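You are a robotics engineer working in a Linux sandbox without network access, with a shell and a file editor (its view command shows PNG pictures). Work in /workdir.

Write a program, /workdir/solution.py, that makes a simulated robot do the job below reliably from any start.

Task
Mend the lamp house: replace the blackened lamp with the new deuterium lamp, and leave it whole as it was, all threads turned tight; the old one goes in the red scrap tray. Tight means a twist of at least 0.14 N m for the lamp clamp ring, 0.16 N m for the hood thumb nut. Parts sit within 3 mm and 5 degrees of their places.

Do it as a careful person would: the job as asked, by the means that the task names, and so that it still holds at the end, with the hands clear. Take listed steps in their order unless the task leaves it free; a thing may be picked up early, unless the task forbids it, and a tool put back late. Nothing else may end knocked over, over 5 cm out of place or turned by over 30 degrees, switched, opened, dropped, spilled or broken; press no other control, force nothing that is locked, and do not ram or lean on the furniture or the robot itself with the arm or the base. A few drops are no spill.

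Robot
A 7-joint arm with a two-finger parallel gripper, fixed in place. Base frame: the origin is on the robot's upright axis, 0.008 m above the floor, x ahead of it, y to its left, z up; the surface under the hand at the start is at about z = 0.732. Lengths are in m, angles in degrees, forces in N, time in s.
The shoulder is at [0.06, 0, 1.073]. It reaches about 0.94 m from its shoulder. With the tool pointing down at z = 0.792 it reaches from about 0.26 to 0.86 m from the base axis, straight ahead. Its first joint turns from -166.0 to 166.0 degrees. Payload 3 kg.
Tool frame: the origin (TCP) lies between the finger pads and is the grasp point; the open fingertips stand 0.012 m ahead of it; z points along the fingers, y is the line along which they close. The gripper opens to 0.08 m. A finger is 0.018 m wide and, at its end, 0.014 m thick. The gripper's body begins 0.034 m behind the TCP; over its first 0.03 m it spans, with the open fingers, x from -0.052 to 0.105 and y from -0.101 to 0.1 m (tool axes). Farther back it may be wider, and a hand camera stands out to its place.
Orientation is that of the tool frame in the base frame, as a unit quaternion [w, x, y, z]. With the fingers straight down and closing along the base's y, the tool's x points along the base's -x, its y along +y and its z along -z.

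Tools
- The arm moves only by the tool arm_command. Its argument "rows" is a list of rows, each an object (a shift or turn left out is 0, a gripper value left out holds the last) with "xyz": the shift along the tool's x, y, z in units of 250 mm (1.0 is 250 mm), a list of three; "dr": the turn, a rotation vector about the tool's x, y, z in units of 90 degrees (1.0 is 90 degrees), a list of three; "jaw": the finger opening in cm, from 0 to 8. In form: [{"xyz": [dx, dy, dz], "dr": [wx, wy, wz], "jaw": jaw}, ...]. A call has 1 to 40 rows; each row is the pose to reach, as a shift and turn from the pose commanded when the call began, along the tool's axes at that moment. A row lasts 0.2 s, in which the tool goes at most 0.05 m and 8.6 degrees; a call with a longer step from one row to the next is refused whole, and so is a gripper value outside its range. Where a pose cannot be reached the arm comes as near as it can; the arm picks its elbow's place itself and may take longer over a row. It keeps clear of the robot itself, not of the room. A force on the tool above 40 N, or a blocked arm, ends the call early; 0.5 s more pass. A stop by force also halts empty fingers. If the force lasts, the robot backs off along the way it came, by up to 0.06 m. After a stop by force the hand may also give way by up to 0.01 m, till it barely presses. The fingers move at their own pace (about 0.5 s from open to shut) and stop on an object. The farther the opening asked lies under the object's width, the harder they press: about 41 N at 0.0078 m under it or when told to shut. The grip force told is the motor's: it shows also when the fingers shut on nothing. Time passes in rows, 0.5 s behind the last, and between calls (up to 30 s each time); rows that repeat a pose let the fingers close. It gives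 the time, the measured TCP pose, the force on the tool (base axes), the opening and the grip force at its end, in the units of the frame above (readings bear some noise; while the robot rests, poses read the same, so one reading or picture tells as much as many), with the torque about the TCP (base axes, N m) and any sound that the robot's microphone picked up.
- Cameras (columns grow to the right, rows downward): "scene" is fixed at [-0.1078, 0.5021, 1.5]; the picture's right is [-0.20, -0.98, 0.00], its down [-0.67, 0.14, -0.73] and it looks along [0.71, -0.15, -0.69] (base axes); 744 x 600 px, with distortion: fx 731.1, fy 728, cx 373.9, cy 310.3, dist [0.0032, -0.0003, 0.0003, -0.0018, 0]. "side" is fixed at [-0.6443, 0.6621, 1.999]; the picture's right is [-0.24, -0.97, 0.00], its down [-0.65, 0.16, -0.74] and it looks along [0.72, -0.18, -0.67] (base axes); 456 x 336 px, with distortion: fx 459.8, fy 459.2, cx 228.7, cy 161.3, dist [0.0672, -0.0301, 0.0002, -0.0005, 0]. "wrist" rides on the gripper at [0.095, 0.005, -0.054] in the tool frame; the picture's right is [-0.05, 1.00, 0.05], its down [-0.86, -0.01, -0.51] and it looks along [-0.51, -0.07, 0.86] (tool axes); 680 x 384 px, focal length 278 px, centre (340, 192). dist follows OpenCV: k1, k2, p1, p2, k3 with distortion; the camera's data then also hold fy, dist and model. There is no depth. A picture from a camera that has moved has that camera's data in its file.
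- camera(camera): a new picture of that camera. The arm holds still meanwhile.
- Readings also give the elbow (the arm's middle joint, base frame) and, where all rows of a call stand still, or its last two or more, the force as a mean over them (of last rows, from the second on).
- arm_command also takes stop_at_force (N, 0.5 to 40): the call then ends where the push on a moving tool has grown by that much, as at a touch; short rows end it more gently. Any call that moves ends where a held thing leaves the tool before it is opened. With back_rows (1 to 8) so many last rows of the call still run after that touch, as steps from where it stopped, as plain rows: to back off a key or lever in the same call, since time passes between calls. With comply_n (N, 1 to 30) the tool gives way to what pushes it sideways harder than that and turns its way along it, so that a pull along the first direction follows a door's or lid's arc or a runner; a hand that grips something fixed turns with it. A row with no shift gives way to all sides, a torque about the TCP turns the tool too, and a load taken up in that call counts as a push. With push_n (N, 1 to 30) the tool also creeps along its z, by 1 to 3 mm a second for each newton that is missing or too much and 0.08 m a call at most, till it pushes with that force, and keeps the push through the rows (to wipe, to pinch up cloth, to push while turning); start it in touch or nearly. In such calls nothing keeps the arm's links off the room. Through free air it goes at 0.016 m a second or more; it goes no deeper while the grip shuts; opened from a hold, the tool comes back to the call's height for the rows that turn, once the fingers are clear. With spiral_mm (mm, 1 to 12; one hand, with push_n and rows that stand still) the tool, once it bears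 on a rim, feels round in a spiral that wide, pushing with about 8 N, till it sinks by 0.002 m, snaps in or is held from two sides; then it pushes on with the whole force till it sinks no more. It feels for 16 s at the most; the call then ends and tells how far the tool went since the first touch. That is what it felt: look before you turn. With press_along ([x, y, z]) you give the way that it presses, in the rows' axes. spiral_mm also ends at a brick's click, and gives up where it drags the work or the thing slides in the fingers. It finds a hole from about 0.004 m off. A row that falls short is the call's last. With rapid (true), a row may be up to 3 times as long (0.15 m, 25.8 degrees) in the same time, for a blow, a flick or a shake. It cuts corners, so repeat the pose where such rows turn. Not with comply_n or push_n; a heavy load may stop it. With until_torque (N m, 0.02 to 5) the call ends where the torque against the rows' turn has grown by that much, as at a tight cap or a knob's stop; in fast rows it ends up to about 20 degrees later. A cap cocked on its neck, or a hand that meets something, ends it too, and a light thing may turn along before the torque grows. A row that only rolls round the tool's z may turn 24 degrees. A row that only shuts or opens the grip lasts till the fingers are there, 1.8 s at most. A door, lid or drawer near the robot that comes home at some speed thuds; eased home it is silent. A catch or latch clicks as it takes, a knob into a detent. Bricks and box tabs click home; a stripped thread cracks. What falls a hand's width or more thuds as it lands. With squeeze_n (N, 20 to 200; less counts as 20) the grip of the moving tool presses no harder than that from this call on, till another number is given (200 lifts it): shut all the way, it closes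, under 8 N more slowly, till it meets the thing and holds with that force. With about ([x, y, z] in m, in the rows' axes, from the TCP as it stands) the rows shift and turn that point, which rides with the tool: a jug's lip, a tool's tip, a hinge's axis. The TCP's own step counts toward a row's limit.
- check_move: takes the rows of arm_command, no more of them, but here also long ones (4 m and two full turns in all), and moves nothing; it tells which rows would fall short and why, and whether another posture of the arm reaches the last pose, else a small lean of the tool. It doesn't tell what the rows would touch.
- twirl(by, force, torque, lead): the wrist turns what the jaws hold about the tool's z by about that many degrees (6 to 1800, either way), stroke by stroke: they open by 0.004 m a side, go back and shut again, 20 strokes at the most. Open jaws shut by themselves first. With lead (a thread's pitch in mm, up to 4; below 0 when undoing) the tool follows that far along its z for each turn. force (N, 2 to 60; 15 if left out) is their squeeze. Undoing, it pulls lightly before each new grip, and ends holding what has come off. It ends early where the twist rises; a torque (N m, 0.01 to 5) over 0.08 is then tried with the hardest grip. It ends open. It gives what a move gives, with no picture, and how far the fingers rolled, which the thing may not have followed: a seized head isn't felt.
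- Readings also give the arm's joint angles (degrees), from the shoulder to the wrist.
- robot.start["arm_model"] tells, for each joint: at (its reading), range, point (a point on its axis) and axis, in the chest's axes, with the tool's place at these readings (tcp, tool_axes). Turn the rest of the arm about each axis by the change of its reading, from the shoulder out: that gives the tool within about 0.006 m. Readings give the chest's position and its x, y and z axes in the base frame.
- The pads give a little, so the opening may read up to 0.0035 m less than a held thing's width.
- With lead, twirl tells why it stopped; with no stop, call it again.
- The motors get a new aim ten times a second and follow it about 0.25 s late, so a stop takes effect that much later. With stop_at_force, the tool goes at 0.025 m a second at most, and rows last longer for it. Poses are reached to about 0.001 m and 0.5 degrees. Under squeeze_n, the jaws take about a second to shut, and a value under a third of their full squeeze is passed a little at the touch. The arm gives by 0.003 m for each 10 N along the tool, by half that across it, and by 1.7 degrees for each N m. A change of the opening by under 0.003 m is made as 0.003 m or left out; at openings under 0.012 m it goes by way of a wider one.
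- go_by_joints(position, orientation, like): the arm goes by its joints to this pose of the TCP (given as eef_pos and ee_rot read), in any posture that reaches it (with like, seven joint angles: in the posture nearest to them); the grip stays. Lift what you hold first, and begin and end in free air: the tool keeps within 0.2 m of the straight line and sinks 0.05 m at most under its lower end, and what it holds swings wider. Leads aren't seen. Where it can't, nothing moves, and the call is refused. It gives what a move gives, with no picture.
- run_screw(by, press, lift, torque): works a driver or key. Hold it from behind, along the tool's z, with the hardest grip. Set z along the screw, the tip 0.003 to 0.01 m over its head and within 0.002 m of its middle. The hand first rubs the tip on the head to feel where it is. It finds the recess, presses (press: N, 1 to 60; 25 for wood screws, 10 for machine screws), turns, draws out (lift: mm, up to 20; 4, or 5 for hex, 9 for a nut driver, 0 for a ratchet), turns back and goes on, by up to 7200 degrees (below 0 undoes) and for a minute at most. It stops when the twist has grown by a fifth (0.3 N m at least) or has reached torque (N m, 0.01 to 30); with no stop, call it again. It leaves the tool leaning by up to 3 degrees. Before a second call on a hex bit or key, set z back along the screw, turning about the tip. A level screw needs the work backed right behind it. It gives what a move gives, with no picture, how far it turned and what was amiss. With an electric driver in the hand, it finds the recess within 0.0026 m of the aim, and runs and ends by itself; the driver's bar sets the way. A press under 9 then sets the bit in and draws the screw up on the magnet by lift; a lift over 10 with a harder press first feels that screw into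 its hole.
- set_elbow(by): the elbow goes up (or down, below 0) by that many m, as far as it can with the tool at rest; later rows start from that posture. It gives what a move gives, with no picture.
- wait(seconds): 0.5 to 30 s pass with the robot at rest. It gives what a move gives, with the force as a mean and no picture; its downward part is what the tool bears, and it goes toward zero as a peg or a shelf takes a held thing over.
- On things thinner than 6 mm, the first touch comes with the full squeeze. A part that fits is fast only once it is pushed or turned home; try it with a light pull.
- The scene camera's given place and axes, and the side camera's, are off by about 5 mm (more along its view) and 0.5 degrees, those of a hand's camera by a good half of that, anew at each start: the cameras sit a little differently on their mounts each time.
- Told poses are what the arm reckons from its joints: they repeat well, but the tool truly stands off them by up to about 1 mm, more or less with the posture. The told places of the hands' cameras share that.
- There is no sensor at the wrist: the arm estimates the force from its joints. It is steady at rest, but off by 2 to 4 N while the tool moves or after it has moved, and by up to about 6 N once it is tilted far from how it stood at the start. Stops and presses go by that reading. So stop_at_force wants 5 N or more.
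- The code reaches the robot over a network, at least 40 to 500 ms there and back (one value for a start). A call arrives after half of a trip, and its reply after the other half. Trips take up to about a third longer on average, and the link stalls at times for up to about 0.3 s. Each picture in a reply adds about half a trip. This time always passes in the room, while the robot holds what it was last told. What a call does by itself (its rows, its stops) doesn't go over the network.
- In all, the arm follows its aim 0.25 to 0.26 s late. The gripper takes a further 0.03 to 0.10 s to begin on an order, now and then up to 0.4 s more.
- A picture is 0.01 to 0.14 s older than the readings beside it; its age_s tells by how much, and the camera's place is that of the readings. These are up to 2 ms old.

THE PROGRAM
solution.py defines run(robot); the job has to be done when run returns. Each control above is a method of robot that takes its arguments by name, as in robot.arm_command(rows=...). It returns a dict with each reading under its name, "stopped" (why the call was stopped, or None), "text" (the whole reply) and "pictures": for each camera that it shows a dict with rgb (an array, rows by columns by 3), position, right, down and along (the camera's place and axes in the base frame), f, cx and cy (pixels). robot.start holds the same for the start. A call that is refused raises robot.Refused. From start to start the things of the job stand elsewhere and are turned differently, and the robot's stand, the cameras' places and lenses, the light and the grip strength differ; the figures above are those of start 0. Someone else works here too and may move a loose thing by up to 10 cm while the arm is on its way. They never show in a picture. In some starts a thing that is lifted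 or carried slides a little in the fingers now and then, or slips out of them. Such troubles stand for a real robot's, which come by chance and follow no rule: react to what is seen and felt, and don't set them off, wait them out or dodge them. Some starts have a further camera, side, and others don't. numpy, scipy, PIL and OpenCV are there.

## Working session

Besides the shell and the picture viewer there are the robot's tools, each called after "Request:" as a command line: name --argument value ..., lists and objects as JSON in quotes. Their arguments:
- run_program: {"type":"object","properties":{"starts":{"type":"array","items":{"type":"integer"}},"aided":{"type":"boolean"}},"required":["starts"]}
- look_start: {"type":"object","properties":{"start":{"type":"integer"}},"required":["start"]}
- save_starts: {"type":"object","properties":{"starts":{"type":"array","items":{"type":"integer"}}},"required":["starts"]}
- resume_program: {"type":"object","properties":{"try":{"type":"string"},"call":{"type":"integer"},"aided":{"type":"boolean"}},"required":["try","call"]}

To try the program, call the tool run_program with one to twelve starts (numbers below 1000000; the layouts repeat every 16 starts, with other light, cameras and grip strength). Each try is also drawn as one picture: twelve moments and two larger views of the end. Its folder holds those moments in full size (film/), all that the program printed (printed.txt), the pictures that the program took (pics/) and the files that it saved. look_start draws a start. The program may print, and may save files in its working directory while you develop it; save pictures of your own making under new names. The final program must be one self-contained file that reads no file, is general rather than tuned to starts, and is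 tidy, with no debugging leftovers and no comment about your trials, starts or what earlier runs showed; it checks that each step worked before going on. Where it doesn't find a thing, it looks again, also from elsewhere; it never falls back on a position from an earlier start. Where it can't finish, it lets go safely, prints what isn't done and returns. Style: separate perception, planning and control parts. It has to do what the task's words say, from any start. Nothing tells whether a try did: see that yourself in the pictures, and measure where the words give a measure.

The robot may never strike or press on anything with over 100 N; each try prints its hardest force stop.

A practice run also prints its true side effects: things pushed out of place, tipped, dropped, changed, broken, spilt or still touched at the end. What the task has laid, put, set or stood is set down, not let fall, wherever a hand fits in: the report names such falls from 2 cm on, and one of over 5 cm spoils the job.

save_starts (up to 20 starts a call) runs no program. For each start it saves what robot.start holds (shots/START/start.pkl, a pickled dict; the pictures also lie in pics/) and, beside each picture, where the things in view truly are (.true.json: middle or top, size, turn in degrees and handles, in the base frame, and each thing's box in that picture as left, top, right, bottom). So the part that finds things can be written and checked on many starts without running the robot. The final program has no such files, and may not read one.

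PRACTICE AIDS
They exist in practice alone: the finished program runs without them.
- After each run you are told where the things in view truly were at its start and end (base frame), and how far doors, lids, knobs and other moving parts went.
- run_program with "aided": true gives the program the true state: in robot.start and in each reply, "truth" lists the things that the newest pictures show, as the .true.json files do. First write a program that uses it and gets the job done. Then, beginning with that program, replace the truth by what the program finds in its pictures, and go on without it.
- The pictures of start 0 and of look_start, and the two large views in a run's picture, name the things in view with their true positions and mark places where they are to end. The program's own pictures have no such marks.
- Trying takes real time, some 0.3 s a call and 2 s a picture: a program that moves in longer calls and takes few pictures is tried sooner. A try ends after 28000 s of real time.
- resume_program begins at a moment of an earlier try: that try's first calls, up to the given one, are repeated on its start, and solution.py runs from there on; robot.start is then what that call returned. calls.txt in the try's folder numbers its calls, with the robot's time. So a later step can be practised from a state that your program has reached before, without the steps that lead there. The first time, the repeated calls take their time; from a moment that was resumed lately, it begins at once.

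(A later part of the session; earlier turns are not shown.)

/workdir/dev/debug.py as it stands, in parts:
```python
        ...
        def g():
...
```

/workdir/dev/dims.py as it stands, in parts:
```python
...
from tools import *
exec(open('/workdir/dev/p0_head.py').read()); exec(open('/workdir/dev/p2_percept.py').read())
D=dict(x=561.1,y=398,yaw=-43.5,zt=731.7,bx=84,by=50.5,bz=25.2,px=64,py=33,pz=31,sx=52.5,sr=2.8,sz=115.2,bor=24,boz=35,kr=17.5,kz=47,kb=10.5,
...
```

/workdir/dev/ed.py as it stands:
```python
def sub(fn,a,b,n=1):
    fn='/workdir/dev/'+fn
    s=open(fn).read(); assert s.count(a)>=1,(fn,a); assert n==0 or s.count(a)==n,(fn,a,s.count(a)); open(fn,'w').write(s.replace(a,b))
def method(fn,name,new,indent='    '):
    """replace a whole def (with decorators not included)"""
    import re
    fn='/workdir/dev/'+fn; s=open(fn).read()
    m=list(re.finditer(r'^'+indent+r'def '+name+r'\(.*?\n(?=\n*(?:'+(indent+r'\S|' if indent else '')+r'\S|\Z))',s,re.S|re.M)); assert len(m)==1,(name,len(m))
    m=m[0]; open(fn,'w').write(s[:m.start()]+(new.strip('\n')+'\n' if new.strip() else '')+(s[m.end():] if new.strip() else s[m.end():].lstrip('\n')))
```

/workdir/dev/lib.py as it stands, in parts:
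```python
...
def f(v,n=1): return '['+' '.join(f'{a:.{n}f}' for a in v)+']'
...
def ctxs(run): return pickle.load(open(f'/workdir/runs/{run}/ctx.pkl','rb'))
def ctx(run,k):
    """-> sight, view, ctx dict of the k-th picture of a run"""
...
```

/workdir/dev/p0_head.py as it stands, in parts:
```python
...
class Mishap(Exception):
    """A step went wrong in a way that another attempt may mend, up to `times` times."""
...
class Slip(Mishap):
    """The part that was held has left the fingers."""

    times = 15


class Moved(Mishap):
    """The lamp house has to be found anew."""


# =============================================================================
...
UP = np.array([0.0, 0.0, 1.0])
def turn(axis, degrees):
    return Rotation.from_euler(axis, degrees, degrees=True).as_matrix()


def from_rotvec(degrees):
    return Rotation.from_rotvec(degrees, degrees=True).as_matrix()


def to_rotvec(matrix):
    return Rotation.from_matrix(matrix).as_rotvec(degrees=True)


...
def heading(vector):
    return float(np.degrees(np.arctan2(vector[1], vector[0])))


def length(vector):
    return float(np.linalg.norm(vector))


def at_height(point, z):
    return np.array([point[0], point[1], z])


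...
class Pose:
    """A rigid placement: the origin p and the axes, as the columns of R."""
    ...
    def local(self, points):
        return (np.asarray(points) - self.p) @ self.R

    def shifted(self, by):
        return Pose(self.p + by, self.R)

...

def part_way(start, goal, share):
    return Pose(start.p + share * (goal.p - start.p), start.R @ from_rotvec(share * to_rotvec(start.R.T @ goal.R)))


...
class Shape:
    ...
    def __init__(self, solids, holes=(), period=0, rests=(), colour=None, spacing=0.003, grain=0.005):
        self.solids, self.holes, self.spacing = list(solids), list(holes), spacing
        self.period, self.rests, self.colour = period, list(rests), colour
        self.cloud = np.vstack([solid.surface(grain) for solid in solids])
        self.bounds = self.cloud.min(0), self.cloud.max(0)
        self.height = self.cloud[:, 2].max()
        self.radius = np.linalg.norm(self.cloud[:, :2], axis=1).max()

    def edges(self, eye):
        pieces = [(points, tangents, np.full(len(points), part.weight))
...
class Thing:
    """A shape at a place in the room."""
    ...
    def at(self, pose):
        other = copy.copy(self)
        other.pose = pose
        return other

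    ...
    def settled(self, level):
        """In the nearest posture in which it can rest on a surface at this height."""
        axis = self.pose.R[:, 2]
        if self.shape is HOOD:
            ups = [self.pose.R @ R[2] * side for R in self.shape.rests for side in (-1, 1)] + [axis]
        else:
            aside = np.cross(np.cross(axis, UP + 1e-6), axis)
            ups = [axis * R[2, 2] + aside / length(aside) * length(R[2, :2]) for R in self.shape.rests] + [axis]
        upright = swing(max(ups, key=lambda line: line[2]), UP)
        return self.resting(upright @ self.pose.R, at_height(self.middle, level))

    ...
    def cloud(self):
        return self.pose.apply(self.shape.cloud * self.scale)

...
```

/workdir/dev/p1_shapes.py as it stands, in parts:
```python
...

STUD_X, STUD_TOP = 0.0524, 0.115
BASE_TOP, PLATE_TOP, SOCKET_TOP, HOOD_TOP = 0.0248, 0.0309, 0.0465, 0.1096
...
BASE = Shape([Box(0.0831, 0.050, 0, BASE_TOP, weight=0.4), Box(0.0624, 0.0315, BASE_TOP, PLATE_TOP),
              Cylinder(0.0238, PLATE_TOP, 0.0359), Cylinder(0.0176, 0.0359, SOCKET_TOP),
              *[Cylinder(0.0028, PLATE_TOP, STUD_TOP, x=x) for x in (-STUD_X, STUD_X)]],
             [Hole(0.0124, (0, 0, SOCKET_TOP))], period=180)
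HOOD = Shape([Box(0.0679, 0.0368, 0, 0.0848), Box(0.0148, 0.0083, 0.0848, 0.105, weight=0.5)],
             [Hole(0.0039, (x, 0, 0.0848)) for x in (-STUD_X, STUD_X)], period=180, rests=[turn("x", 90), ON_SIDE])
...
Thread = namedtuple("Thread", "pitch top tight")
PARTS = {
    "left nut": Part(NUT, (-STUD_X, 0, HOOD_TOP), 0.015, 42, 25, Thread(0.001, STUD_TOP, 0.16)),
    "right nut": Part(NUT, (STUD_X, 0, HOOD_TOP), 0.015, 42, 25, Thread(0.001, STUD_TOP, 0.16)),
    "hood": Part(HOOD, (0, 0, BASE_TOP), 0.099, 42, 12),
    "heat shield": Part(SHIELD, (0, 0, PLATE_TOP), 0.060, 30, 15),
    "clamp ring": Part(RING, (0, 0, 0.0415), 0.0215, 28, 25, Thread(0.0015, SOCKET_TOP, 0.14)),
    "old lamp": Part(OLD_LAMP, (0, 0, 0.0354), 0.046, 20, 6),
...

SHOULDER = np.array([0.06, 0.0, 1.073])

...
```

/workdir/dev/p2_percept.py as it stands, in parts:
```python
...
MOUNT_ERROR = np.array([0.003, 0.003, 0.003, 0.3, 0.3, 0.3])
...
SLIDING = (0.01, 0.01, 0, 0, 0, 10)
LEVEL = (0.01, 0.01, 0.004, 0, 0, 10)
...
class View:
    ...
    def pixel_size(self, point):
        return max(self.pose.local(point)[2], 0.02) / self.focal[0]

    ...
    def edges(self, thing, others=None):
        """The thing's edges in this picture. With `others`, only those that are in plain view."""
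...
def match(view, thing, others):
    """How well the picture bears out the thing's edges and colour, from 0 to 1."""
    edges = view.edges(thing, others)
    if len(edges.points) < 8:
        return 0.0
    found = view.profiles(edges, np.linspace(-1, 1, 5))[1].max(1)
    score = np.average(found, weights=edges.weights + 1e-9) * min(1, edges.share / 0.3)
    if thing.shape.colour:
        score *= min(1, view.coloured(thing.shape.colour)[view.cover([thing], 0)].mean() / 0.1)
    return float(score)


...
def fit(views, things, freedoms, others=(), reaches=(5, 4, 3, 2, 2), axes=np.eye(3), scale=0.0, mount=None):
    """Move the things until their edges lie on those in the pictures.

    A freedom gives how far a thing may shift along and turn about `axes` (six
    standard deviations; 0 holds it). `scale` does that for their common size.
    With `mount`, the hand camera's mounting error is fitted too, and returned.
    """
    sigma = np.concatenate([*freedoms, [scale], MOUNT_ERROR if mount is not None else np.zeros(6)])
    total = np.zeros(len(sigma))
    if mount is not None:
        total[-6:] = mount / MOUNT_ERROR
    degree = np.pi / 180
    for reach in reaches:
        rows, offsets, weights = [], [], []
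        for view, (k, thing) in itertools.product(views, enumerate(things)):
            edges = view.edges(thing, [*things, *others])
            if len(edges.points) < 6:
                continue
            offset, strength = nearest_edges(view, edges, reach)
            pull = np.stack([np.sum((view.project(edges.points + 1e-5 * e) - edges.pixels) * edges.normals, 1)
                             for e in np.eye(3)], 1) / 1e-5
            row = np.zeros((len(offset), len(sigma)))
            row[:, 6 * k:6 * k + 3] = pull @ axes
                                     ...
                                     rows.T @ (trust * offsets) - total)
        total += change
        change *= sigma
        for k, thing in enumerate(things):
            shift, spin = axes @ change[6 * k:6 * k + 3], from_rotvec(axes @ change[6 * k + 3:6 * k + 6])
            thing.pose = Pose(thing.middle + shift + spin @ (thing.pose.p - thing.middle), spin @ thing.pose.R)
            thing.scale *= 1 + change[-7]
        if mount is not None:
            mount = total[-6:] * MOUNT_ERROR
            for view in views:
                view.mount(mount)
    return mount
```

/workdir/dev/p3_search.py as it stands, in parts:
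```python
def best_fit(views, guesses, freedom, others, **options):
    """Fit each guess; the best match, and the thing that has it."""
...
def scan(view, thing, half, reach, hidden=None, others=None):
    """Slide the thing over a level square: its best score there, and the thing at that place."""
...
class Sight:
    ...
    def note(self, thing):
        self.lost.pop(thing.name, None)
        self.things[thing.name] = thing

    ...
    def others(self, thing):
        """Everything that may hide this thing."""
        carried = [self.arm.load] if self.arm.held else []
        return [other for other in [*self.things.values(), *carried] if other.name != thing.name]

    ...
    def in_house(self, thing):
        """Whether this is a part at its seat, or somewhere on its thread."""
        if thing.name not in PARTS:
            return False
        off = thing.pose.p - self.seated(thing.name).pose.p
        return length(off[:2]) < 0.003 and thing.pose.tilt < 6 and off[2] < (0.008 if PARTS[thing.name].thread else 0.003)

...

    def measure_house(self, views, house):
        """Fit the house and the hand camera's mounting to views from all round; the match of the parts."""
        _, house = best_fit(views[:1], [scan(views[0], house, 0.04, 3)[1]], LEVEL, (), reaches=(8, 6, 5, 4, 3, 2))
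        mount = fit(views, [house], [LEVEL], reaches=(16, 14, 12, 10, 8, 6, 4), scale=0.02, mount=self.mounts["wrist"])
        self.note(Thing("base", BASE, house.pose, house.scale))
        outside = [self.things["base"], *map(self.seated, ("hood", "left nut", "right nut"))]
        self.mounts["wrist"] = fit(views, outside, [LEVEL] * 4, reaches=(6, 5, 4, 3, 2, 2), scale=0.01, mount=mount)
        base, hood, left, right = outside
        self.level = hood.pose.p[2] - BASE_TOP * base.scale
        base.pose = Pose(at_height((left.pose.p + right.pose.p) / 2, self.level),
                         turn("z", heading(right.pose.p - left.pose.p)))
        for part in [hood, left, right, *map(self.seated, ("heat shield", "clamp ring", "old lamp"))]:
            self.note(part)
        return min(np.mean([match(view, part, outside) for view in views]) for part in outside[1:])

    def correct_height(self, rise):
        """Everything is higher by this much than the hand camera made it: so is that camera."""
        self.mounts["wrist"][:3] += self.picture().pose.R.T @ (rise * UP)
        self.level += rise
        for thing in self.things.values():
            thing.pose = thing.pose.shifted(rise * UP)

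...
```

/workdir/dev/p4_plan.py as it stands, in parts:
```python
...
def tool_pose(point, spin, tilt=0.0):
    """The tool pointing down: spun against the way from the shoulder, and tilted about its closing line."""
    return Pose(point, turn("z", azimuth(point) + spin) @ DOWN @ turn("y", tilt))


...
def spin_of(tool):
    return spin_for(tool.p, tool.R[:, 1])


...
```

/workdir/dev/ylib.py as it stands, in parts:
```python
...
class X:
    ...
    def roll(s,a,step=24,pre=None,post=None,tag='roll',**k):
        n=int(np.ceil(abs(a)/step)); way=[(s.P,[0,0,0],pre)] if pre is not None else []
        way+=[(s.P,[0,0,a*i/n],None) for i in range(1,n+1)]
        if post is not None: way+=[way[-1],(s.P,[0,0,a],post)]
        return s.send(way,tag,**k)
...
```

```bash
cd /workdir && cp -r dev /tmp/dev_v17 && cat > dev/p5_control.py <<'E'
# =============================================================================
# Control
# =============================================================================

RESOLUTION = 0.0001
TOUCH, PULL = 6, 14
SNUG = 0.3


def between(start, goal, step, angle=8.0):
    """Poses on the straight way to the goal, no farther apart than the step and the angle."""
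    n = int(max(length(goal.p - start.p) / step, turn_between(start, goal) / angle)) + 1
    return [part_way(start, goal, i / n) for i in range(1, n + 1)]


class Arm:
    """The arm and its gripper: `pose` as measured, `aim` as commanded, and the part `held`, in the tool frame."""

    def __init__(self, robot):
        self.robot = robot
        self.held = None
        self.read(robot.start)
        self.aim = self.pose

    def read(self, reply):
        self.pose = Pose(reply["eef_pos"], Rotation.from_quat(np.roll(reply["ee_rot"], -1)).as_matrix())
        self.gap, self.twist, self.joints = reply["finger_gap"], reply["moment"][2], reply["joint angles"]
        self.stopped = reply.get("stopped") or ""

    @property
    def load(self):
        return self.held.at(self.pose @ self.held.pose)

    @property
    def spin_range(self):
        """The spins that the last joint allows in this posture."""
        low, high = self.robot.start["arm_model"]["range"][6]
        return spin_of(self.pose) + self.joints[6] - np.array([high - 5, low + 5])

    def send(self, steps, **options):
        """Go through these tool poses; a number among them is an opening for the fingers."""
        rows, goal, spin, gap = [], self.aim, np.zeros(3), self.gap
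        for step in steps:
            if isinstance(step, Pose):
                goal = Pose(self.aim.p + np.round((step.p - self.aim.p) / RESOLUTION) * RESOLUTION, step.R)
                short = to_rotvec(self.aim.R.T @ step.R)
                spin = min(short, short * (1 - 360 / max(length(short), 1e-6)), key=lambda way: length(way - spin))
            rows.append({"xyz": list(self.aim.local(goal.p) / 0.25), "dr": list(spin / 90)})
            if not isinstance(step, Pose):
                rows[-1]["jaw"] = 100 * step
        self.read(self.robot.arm_command(rows=rows, **options))
        felt = "by the amount" in self.stopped
        arrived = not self.stopped and is_near(self.pose, goal, 0.007, 3)
        self.aim = goal if arrived else self.aim_at_stop(goal, spin) if felt else self.pose
        if self.held and (self.gap < gap - 0.005 or "held thing left" in self.stopped):
            part, self.held = self.load, None
            raise Slip(part)
        if not felt and not arrived:
            raise Mishap("the arm was stopped" if self.stopped else "the arm fell short of its pose")

    def aim_at_stop(self, goal, spin):
        """The pose on the way to the goal that is as far along as the tool got."""
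        shift, axis = goal.p - self.aim.p, spin / (length(spin) + 1e-6)
        return Pose(self.aim.p + shift * (shift @ (self.pose.p - self.aim.p)) / (shift @ shift + 1e-12),
                    self.aim.R @ from_rotvec(axis * (axis @ to_rotvec(self.aim.R.T @ self.pose.R))))

    def raise_elbow(self):
        """Bring the elbow back up where it has swung aside."""
        if abs(self.joints[2]) > 25:
            self.read(self.robot.set_elbow(by=0.3))

    def follow(self, path):
        """Travel through free air."""
        step, angle = (0.03, 8) if self.held else (0.045, 18)
        fine = [pose for a, b in zip([self.aim, *path], path) for pose in between(a, b, step / 4, angle / 4)]
        poses = [self.aim]
        for pose, following in zip(fine, fine[1:]):
            if not is_near(poses[-1], following, step, angle):
                poses.append(pose)
        poses = poses[1:] + [path[-1]] * 2
        for first in range(0, len(poses), 40):
            self.send(poses[first:first + 40], rapid=not self.held)
        self.raise_elbow()
        self.aim = part_way(self.aim, self.pose, 0.15 if length(self.pose.p - self.aim.p) < 0.0015 else 0.7)

    def ease(self, goal, step=0.004, force=TOUCH, expected=None):
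        """Go there gently, and tell whether something is in the way. An unexpected touch is tried twice."""
        for _ in range(6):
            before = self.pose.p
            poses = between(self.aim, goal, step, 2)
            self.send(poses[:40], stop_at_force=force)
            if not self.stopped and len(poses) <= 40:
                return False
            if self.stopped and (length(self.pose.p - before) < 0.001
                                 or expected and length(self.pose.p - expected.p) < 0.002):
                break
        return True

    def land(self, goal, depth=0.012):
        """Lower the tool until it bears on something; how far over the goal that was."""
        if self.aim.p[2] - goal.p[2] < 0.012 or not self.ease(goal.shifted(0.006 * UP), 0.003):
            self.ease(goal.shifted(-depth * UP), 0.0015, expected=goal)
        return self.pose.p[2] - goal.p[2]

    def move(self, goal):
        self.send([*between(self.aim, goal, 0.01), goal])

    def shift(self, by):
        self.move(self.aim.shifted(by))

    def open(self, gap):
        self.held = None
        self.send([gap])

    def shut(self, squeeze):
        self.send([0.0, self.aim], squeeze_n=squeeze)


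class Strokes:
    """Turns the part between the fingers on its upright thread, stroke by stroke, within the hand's leeway."""

    def __init__(self, arm, part, leeway):
        self.arm, self.name, self.thread, self.width = arm, part.name, PARTS[part.name].thread, arm.gap
        self.lowest, self.low, self.high = leeway.height, *np.clip(leeway.spins, *arm.spin_range)
        self.foot = at_height(arm.aim.p, part.pose.p[2])
        self.grip = PARTS[part.name].grip * part.scale

    def climb(self, degrees):
        return degrees / 360 * self.thread.pitch

    def pose(self, spin, turned=0.0):
        """The tool at this spin, at the height that the thread has when it is turned on by so much."""
        return tool_pose(at_height(self.foot, max(self.lowest, self.foot[2] + self.climb(turned) + self.grip)), spin)

    def arc(self, end, step, follow=False):
        """Poses from this spin to another. With `follow`, they climb with the thread."""
        start = spin_of(self.arm.aim)
        spins = np.linspace(start, end, int(abs(end - start) / step) + 2)[1:]
        return [self.pose(spin, (spin - start) * follow) for spin in spins]

    def centre(self):
        """Make sure of the grip, and follow the axis to which it draws the hand."""
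        arm, closing = self.arm, self.arm.aim.R[:, 1]
        if abs(arm.gap - self.width) > 0.004:
            raise Mishap(f"the fingers have lost the {self.name} on its thread")
        self.foot += 0.5 * ((arm.pose.p - arm.aim.p) @ closing) * closing

    def regrip(self, spin):
        way = self.arc(spin, 23)
        self.arm.send([self.pose(spin_of(self.arm.aim)), self.width + STROKE_PLAY, *way, way[-1], 0.0], rapid=True)
        self.centre()

    def turn_to(self, spin, step, **options):
        """Turn the part; by how much that was."""
        start = spin_of(self.arm.aim)
        self.arm.send(self.arc(spin, step, follow=True), rapid=step > 8, **options)
        turned = spin_of(self.arm.aim) - start
        self.foot[2] += self.climb(turned)
        if abs(turned) > 20:
            self.centre()
        return abs(turned)

    def comes_off(self):
        """Pull lightly, and tell whether the part came along."""
        before = self.arm.pose.p[2]
        self.arm.move(Pose(at_height(self.arm.aim.p, before + 0.004), self.arm.aim.R))
        return self.arm.pose.p[2] - before > 0.0022

    def undo(self):
        """Turn the part until it comes off; the height of its foot then."""
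        for _ in range(int(LONGEST_THREAD / self.climb(self.high - self.low))):
            self.regrip(self.low)
            self.turn_to(self.high, 23)
            below = self.arm.aim.p[2] - self.foot[2]
            if self.comes_off():
                self.centre()
                return self.arm.pose.p[2] - below
        raise Mishap(f"the {self.name} does not come undone")

    def catches(self):
        """Give the part its first turns, pressed lightly on the thread; whether that then holds it."""
        self.grip = self.arm.aim.p[2] - self.foot[2] - 0.0007
        for stroke in range(1 + int(180 / (self.high - self.low))):
            if stroke:
                self.regrip(self.high)
            self.turn_to(self.low, 12)
            if not self.comes_off():
                return True
        self.arm.send([pose.shifted(0.004 * UP) for pose in self.arc(self.high, 23)], rapid=True)
        return False

    def tighten(self):
        """Run the part down until the twist shows that it is tight; the height of its foot then."""
        top, steps, idle, firm = self.foot[2], 0, [], 0
        while self.foot[2] > top - LONGEST_THREAD:
            spin = spin_of(self.arm.aim)
            if spin < self.low + 3 or not idle:
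                self.regrip(self.high)
                idle.append(self.arm.twist)
            elif steps:
                self.turn_to(spin - 3, 4)
                steps -= 1
                if self.arm.twist - np.median(idle) > self.thread.tight + 0.11:
                    steps, firm = 14, firm + 1
                    if firm == 3:
                        return self.foot[2]
            else:
                self.turn_to(self.low, 8, until_torque=SNUG)
                if self.arm.stopped or self.arm.twist - np.median(idle) > SNUG:
                    steps = 14
                else:
                    idle.append(self.arm.twist)
                    firm = 0
        raise Mishap(f"the {self.name} does not come tight")


E
grep -h -o "stopped in row [0-9]*: .*" runs/017_start*/log.txt | sed -E 's/row [0-9]+//; s/ \[.*//' | sort | uniq -c | sort -rn | head -12; grep -h "stopped in" runs/00[5-9]*/printed.txt runs/01[0-2]*/printed.txt 2>/dev/null | grep -o "stopped in.*" | sed -E 's/row [0-9]+//' | cut -c1-200 | sort | uniq -c | sort -rn | head
```

```text
    217 stopped in : the force on the tool changed by as much as was aske 
     43 stopped in : the force on the tool changed by as much as was aske
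     22 stopped in : the torque grew by the amount asked; the commanded p 
     19 stopped in : the arm was blocked (forearm on something outside); 
     17 stopped in : the force on the tool changed by as much as was ask 
      9 stopped in : the torque grew by the amount asked; the commanded  
      6 stopped in : the arm was blocked; the commanded pose is now the m
      4 stopped in : the held thing left the tool; the commanded pose is  
      1 stopped in : the arm was blocked; the commanded pose is now the 
      9 stopped in : the force on the tool changed by as much as was asked
      4 stopped in : the force on the tool chan
      3 stopped in : the force on the tool changed by as much as was asked; the commanded pose now lies on the row's line, as far along as the tool got"]
      3 stopped in : the force on the tool changed by as much as was asked; the commanded pose now lies on the row's line, as far along as the tool got
      2 stopped in : the torque grew by the amount asked
      2 stopped in : the force on the tool chang
      1 stopped in : the held thing left the too
```

```bash
cd /workdir && cat > /tmp/ed1.py <<'E'
exec(open('/workdir/dev/ed.py').read())
sub('p5_control.py','''        felt = "by the amount" in self.stopped
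        arrived = not self.stopped and is_near(self.pose, goal, 0.007, 3)
        self.aim = goal if arrived else self.aim_at_stop(goal, spin) if felt else self.pose
''','''        arrived = not self.stopped and is_near(self.pose, goal, 0.007, 3)
        self.aim = goal if arrived else self.aim_at_stop(goal, spin) if "row's line" in self.stopped else self.pose
''')
sub('p5_control.py','''        if not felt and not arrived:''','''        if not arrived and "asked" not in self.stopped:''')
sub('p0_head.py','''    times = 15

''','''    times = 15

    def __init__(self, part):
        super().__init__(f"the {part.name} slipped out of the fingers")
        self.part = part

''')
sub('p0_head.py','''def at_height(point, z):''','''def unit(vector):
    return vector / length(vector)


def at_height(point, z):''')
sub('p0_head.py','''def part_way(start, goal, share):''','''def turn_between(a, b):
    return length(to_rotvec(a.R.T @ b.R))


def is_near(a, b, distance, angle):
    return length(a.p - b.p) < distance and turn_between(a, b) < angle


def part_way(start, goal, share):''')
sub('p0_head.py','''        self.radius = np.linalg.norm(self.cloud[:, :2], axis=1).max()
''','''        self.radius = np.linalg.norm(self.cloud[:, :2], axis=1).max()
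        self.boxy = isinstance(solids[0], Box)
''')
sub('p0_head.py','if self.shape is HOOD:','if self.shape.boxy:')
sub('p0_head.py','''            aside = np.cross(np.cross(axis, UP + 1e-6), axis)
            ups = [axis * R[2, 2] + aside / length(aside) * length(R[2, :2]) for''','''            aside = unit(np.cross(np.cross(axis, UP + 1e-6), axis))
            ups = [axis * R[2, 2] + aside * length(R[2, :2]) for''')
sub('p1_shapes.py','0.0215, 28, 25, Thread(0.0015, SOCKET_TOP, 0.14))','0.0215, 32, 25, Thread(0.0015, 0.0457, 0.14))')
sub('p1_shapes.py','STUD_X, STUD_TOP = 0.0524, 0.115','STUD_X, STUD_TOP = 0.0524, 0.1153')
sub('p1_shapes.py','''SHOULDER = np''','''LONGEST_THREAD = 0.011

SHOULDER = np''')
sub('p1_shapes.py','''}

LONGEST''','''}
LONGEST''')
sub('p2_percept.py','* min(1, edges.share / 0.3)','* min(1, max(edges.share / 0.3, len(found) / 60))')
sub('p3_search.py','off[2] < (0.008 if PARTS[thing.name].thread else 0.003)','off[2] < (0.01 if PARTS[thing.name].thread else 0.003)')
method('p3_search.py','measure_house','''
    def measure_house(self, views):
        """Fit the closed house and the hand camera's mounting to views from all round; how well they match."""
        guess = scan(views[0], self.things["base"], 0.04, 3)[1]
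        _, house = best_fit(views[:1], [guess], LEVEL, (), reaches=(8, 6, 5, 4, 3, 2))
        self.mounts["wrist"] = fit(views, [house], [LEVEL], reaches=(16, 14, 12, 10, 8, 6, 4, 3, 2), scale=0.02,
                                   mount=self.mounts["wrist"])
        self.level = house.pose.p[2]
        self.note(house)
        return np.mean([match(view, house, ()) for view in views])
''')
method('p3_search.py','correct_height','''
    def measure_parts(self, views, level, hood_top):
        """Fit the outer parts and the camera's mounting, given the heights of the table and the hood."""
        mount = self.mounts["wrist"] + np.append(views[0].pose.R.T @ UP * (level - self.level), np.zeros(3))
        for thing in self.things.values():
            thing.pose = thing.pose.shifted((level - self.level) * UP)
        self.level = self.table[:, 2] = level
        self.note(Thing("base", BASE, self.things["base"].pose, (hood_top - level) / HOOD_TOP))
        outside = [self.things["base"], *map(self.seated, ("hood", "left nut", "right nut"))]
        self.mounts["wrist"] = fit(views, outside, [SLIDING, SLIDING, LEVEL, LEVEL], reaches=(8, 6, 5, 4, 3, 2, 2),
                                   mount=mount)
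        base, hood, left, right = outside
        base.pose = Pose(at_height((left.pose.p + right.pose.p) / 2, level),
                         turn("z", heading(right.pose.p - left.pose.p)))
        for part in [hood, left, right, *map(self.seated, ("heat shield", "clamp ring", "old lamp"))]:
            self.note(part)
''')
sub('p2_percept.py','''    for reach in reaches:
        rows, offsets, weights = [], [], []
''','''    for reach in reaches:
        rows, offsets, weights = [], [], []
''')
sub('p2_percept.py','''        total[-6:] = mount / MOUNT_ERROR
''','''        total[-6:] = mount / MOUNT_ERROR
        views = [view.mount(mount) for view in views]
''')
sub('p2_percept.py','''            mount = total[-6:] * MOUNT_ERROR
            for view in views:
                view.mount(mount)
''','''            mount = total[-6:] * MOUNT_ERROR
            views = [view.mount(mount) for view in views]
''')
E
python3 /tmp/ed1.py; cat > /tmp/t1.py <<'E'
exec(open('/workdir/dev/lib.py').read())
from multiprocessing import Pool
import re
def one(s):
    run=f'017_start{s}'; C=ctxs(run); T={}
    for c in C[:7]:
        for t in c['truth']: T.setdefault(t['name'],t)
    S,_,_=ctx(run,1); views=[ctx(run,k)[1] for k in range(1,6)]
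    sc=S.measure_house(views); l0,s0=S.level,S.things['base'].scale
    S7,_,_=ctx(run,7); top=S7.level+HOOD_TOP*S7.things['base'].scale
    true=np.mean([*(np.array(T['lamp hood']['size'])/[.1358,.0733,.1053]),T['lamp house base']['size'][0]/.174])
    out=f"{s} m={sc:.2f} rough lev {1e3*(l0-T['lamp house base']['foot_top_z'][0]):+.1f} sc {s0-true:+.3f} |"
    S.measure_parts(views,top-HOOD_TOP*true,top)
    out+=f" mount {f(S7.mounts['wrist'][:3]*1e3)}->{f(S.mounts['wrist'][:3]*1e3)} nuts {length(S.things['left nut'].pose.p[:2]-S.things['right nut'].pose.p[:2])/.1048-true:+.3f} d={f((S.things['base'].pose.p-S7.things['base'].pose.p)*1e3)}"
    err={0:[],1:[]}
    for k in range(14,min(len(C),62),2):
        Sk,v,c=ctx(run,k)
        if c['camera']!='wrist': continue
        for t in c['truth']:
            key={'hood thumb nut':'nut','lamp clamp ring':'ring'}.get(t['name'])
            if key and t['centre'][2]<S.level+.02 and t['tilt']<2:
                for m in Sk.things.values():
                    if m.name.endswith(key) and length(m.middle-t['centre'])<.004 and v.pixel_size(m.middle)<.0009:
                        for i,X in enumerate((S7,S)):
                            v.mount(X.mounts['wrist']); g=m.at(Pose(at_height(m.pose.p,X.level),m.pose.R)); g.scale=X.things['base'].scale
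                            q,r=best_fit([v],[g],SLIDING,Sk.others(m))
                            if q>.7: err[i].append(length((r.middle-t['centre'])[:2]))
    return out+f" err {np.mean(err[0])*1e3:.1f}->{np.mean(err[1])*1e3:.1f} n={len(err[1])}"
with Pool(6) as p: print('\n'.join(p.map(one,(1,2,3,4,7,8,9,10,11,12,13,15))))
E
python3 /tmp/t1.py 2>&1 | tail -14; nproc
```

```text
1 m=0.90 rough lev +3.2 sc +0.001 | mount [2.0 -1.8 4.2]->[2.0 -1.7 4.1] nuts -0.000 d=[-0.0 -0.0 -0.0] err 0.9->0.9 n=2
2 m=0.91 rough lev +9.7 sc -0.009 | mount [-0.2 -3.0 8.8]->[-0.3 -2.9 7.4] nuts +0.001 d=[-0.0 0.0 -0.9] err 2.1->1.5 n=12
3 m=0.90 rough lev +9.8 sc -0.013 | mount [-0.8 -3.3 7.2]->[-1.0 -3.4 4.8] nuts +0.001 d=[0.1 0.1 -1.5] err 2.6->2.2 n=10
4 m=0.92 rough lev -6.0 sc +0.000 | mount [-1.2 -2.4 -10.2]->[-1.2 -2.4 -10.2] nuts +0.001 d=[-0.0 0.0 -0.0] err 2.1->2.2 n=11
7 m=0.87 rough lev +2.0 sc +0.009 | mount [-1.4 -0.3 3.8]->[-1.4 -0.2 4.9] nuts -0.000 d=[0.2 0.1 0.7] err 3.9->2.1 n=4
8 m=0.90 rough lev +0.5 sc +0.003 | mount [0.3 -0.9 1.0]->[0.3 -0.9 1.2] nuts -0.002 d=[-0.0 0.0 0.2] err 1.7->1.3 n=10
9 m=0.93 rough lev +1.5 sc +0.010 | mount [2.7 0.5 1.8]->[2.6 0.7 3.2] nuts -0.000 d=[-0.0 0.1 1.1] err 4.1->2.0 n=7
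10 m=0.91 rough lev +6.5 sc -0.002 | mount [-0.5 -2.0 0.7]->[-0.5 -2.0 0.8] nuts -0.001 d=[0.0 -0.0 0.1] err 1.2->1.1 n=4
11 m=0.92 rough lev +9.4 sc -0.005 | mount [0.9 -2.9 6.3]->[1.0 -2.9 5.8] nuts +0.000 d=[0.0 -0.1 -0.4] err 0.8->1.9 n=12
12 m=0.88 rough lev +2.3 sc +0.011 | mount [1.7 -1.8 -0.1]->[1.7 -1.6 1.4] nuts -0.002 d=[-0.1 0.0 1.0] err 2.3->1.0 n=13
13 m=0.90 rough lev +1.7 sc +0.005 | mount [0.6 -2.5 -3.3]->[0.7 -2.5 -2.6] nuts -0.001 d=[-0.0 -0.1 0.5] err 1.3->0.9 n=8
15 m=0.92 rough lev +0.1 sc -0.001 | mount [0.8 0.4 1.7]->[0.8 0.4 1.4] nuts +0.000 d=[0.0 -0.0 -0.2] err 1.5->2.2 n=8
2
```

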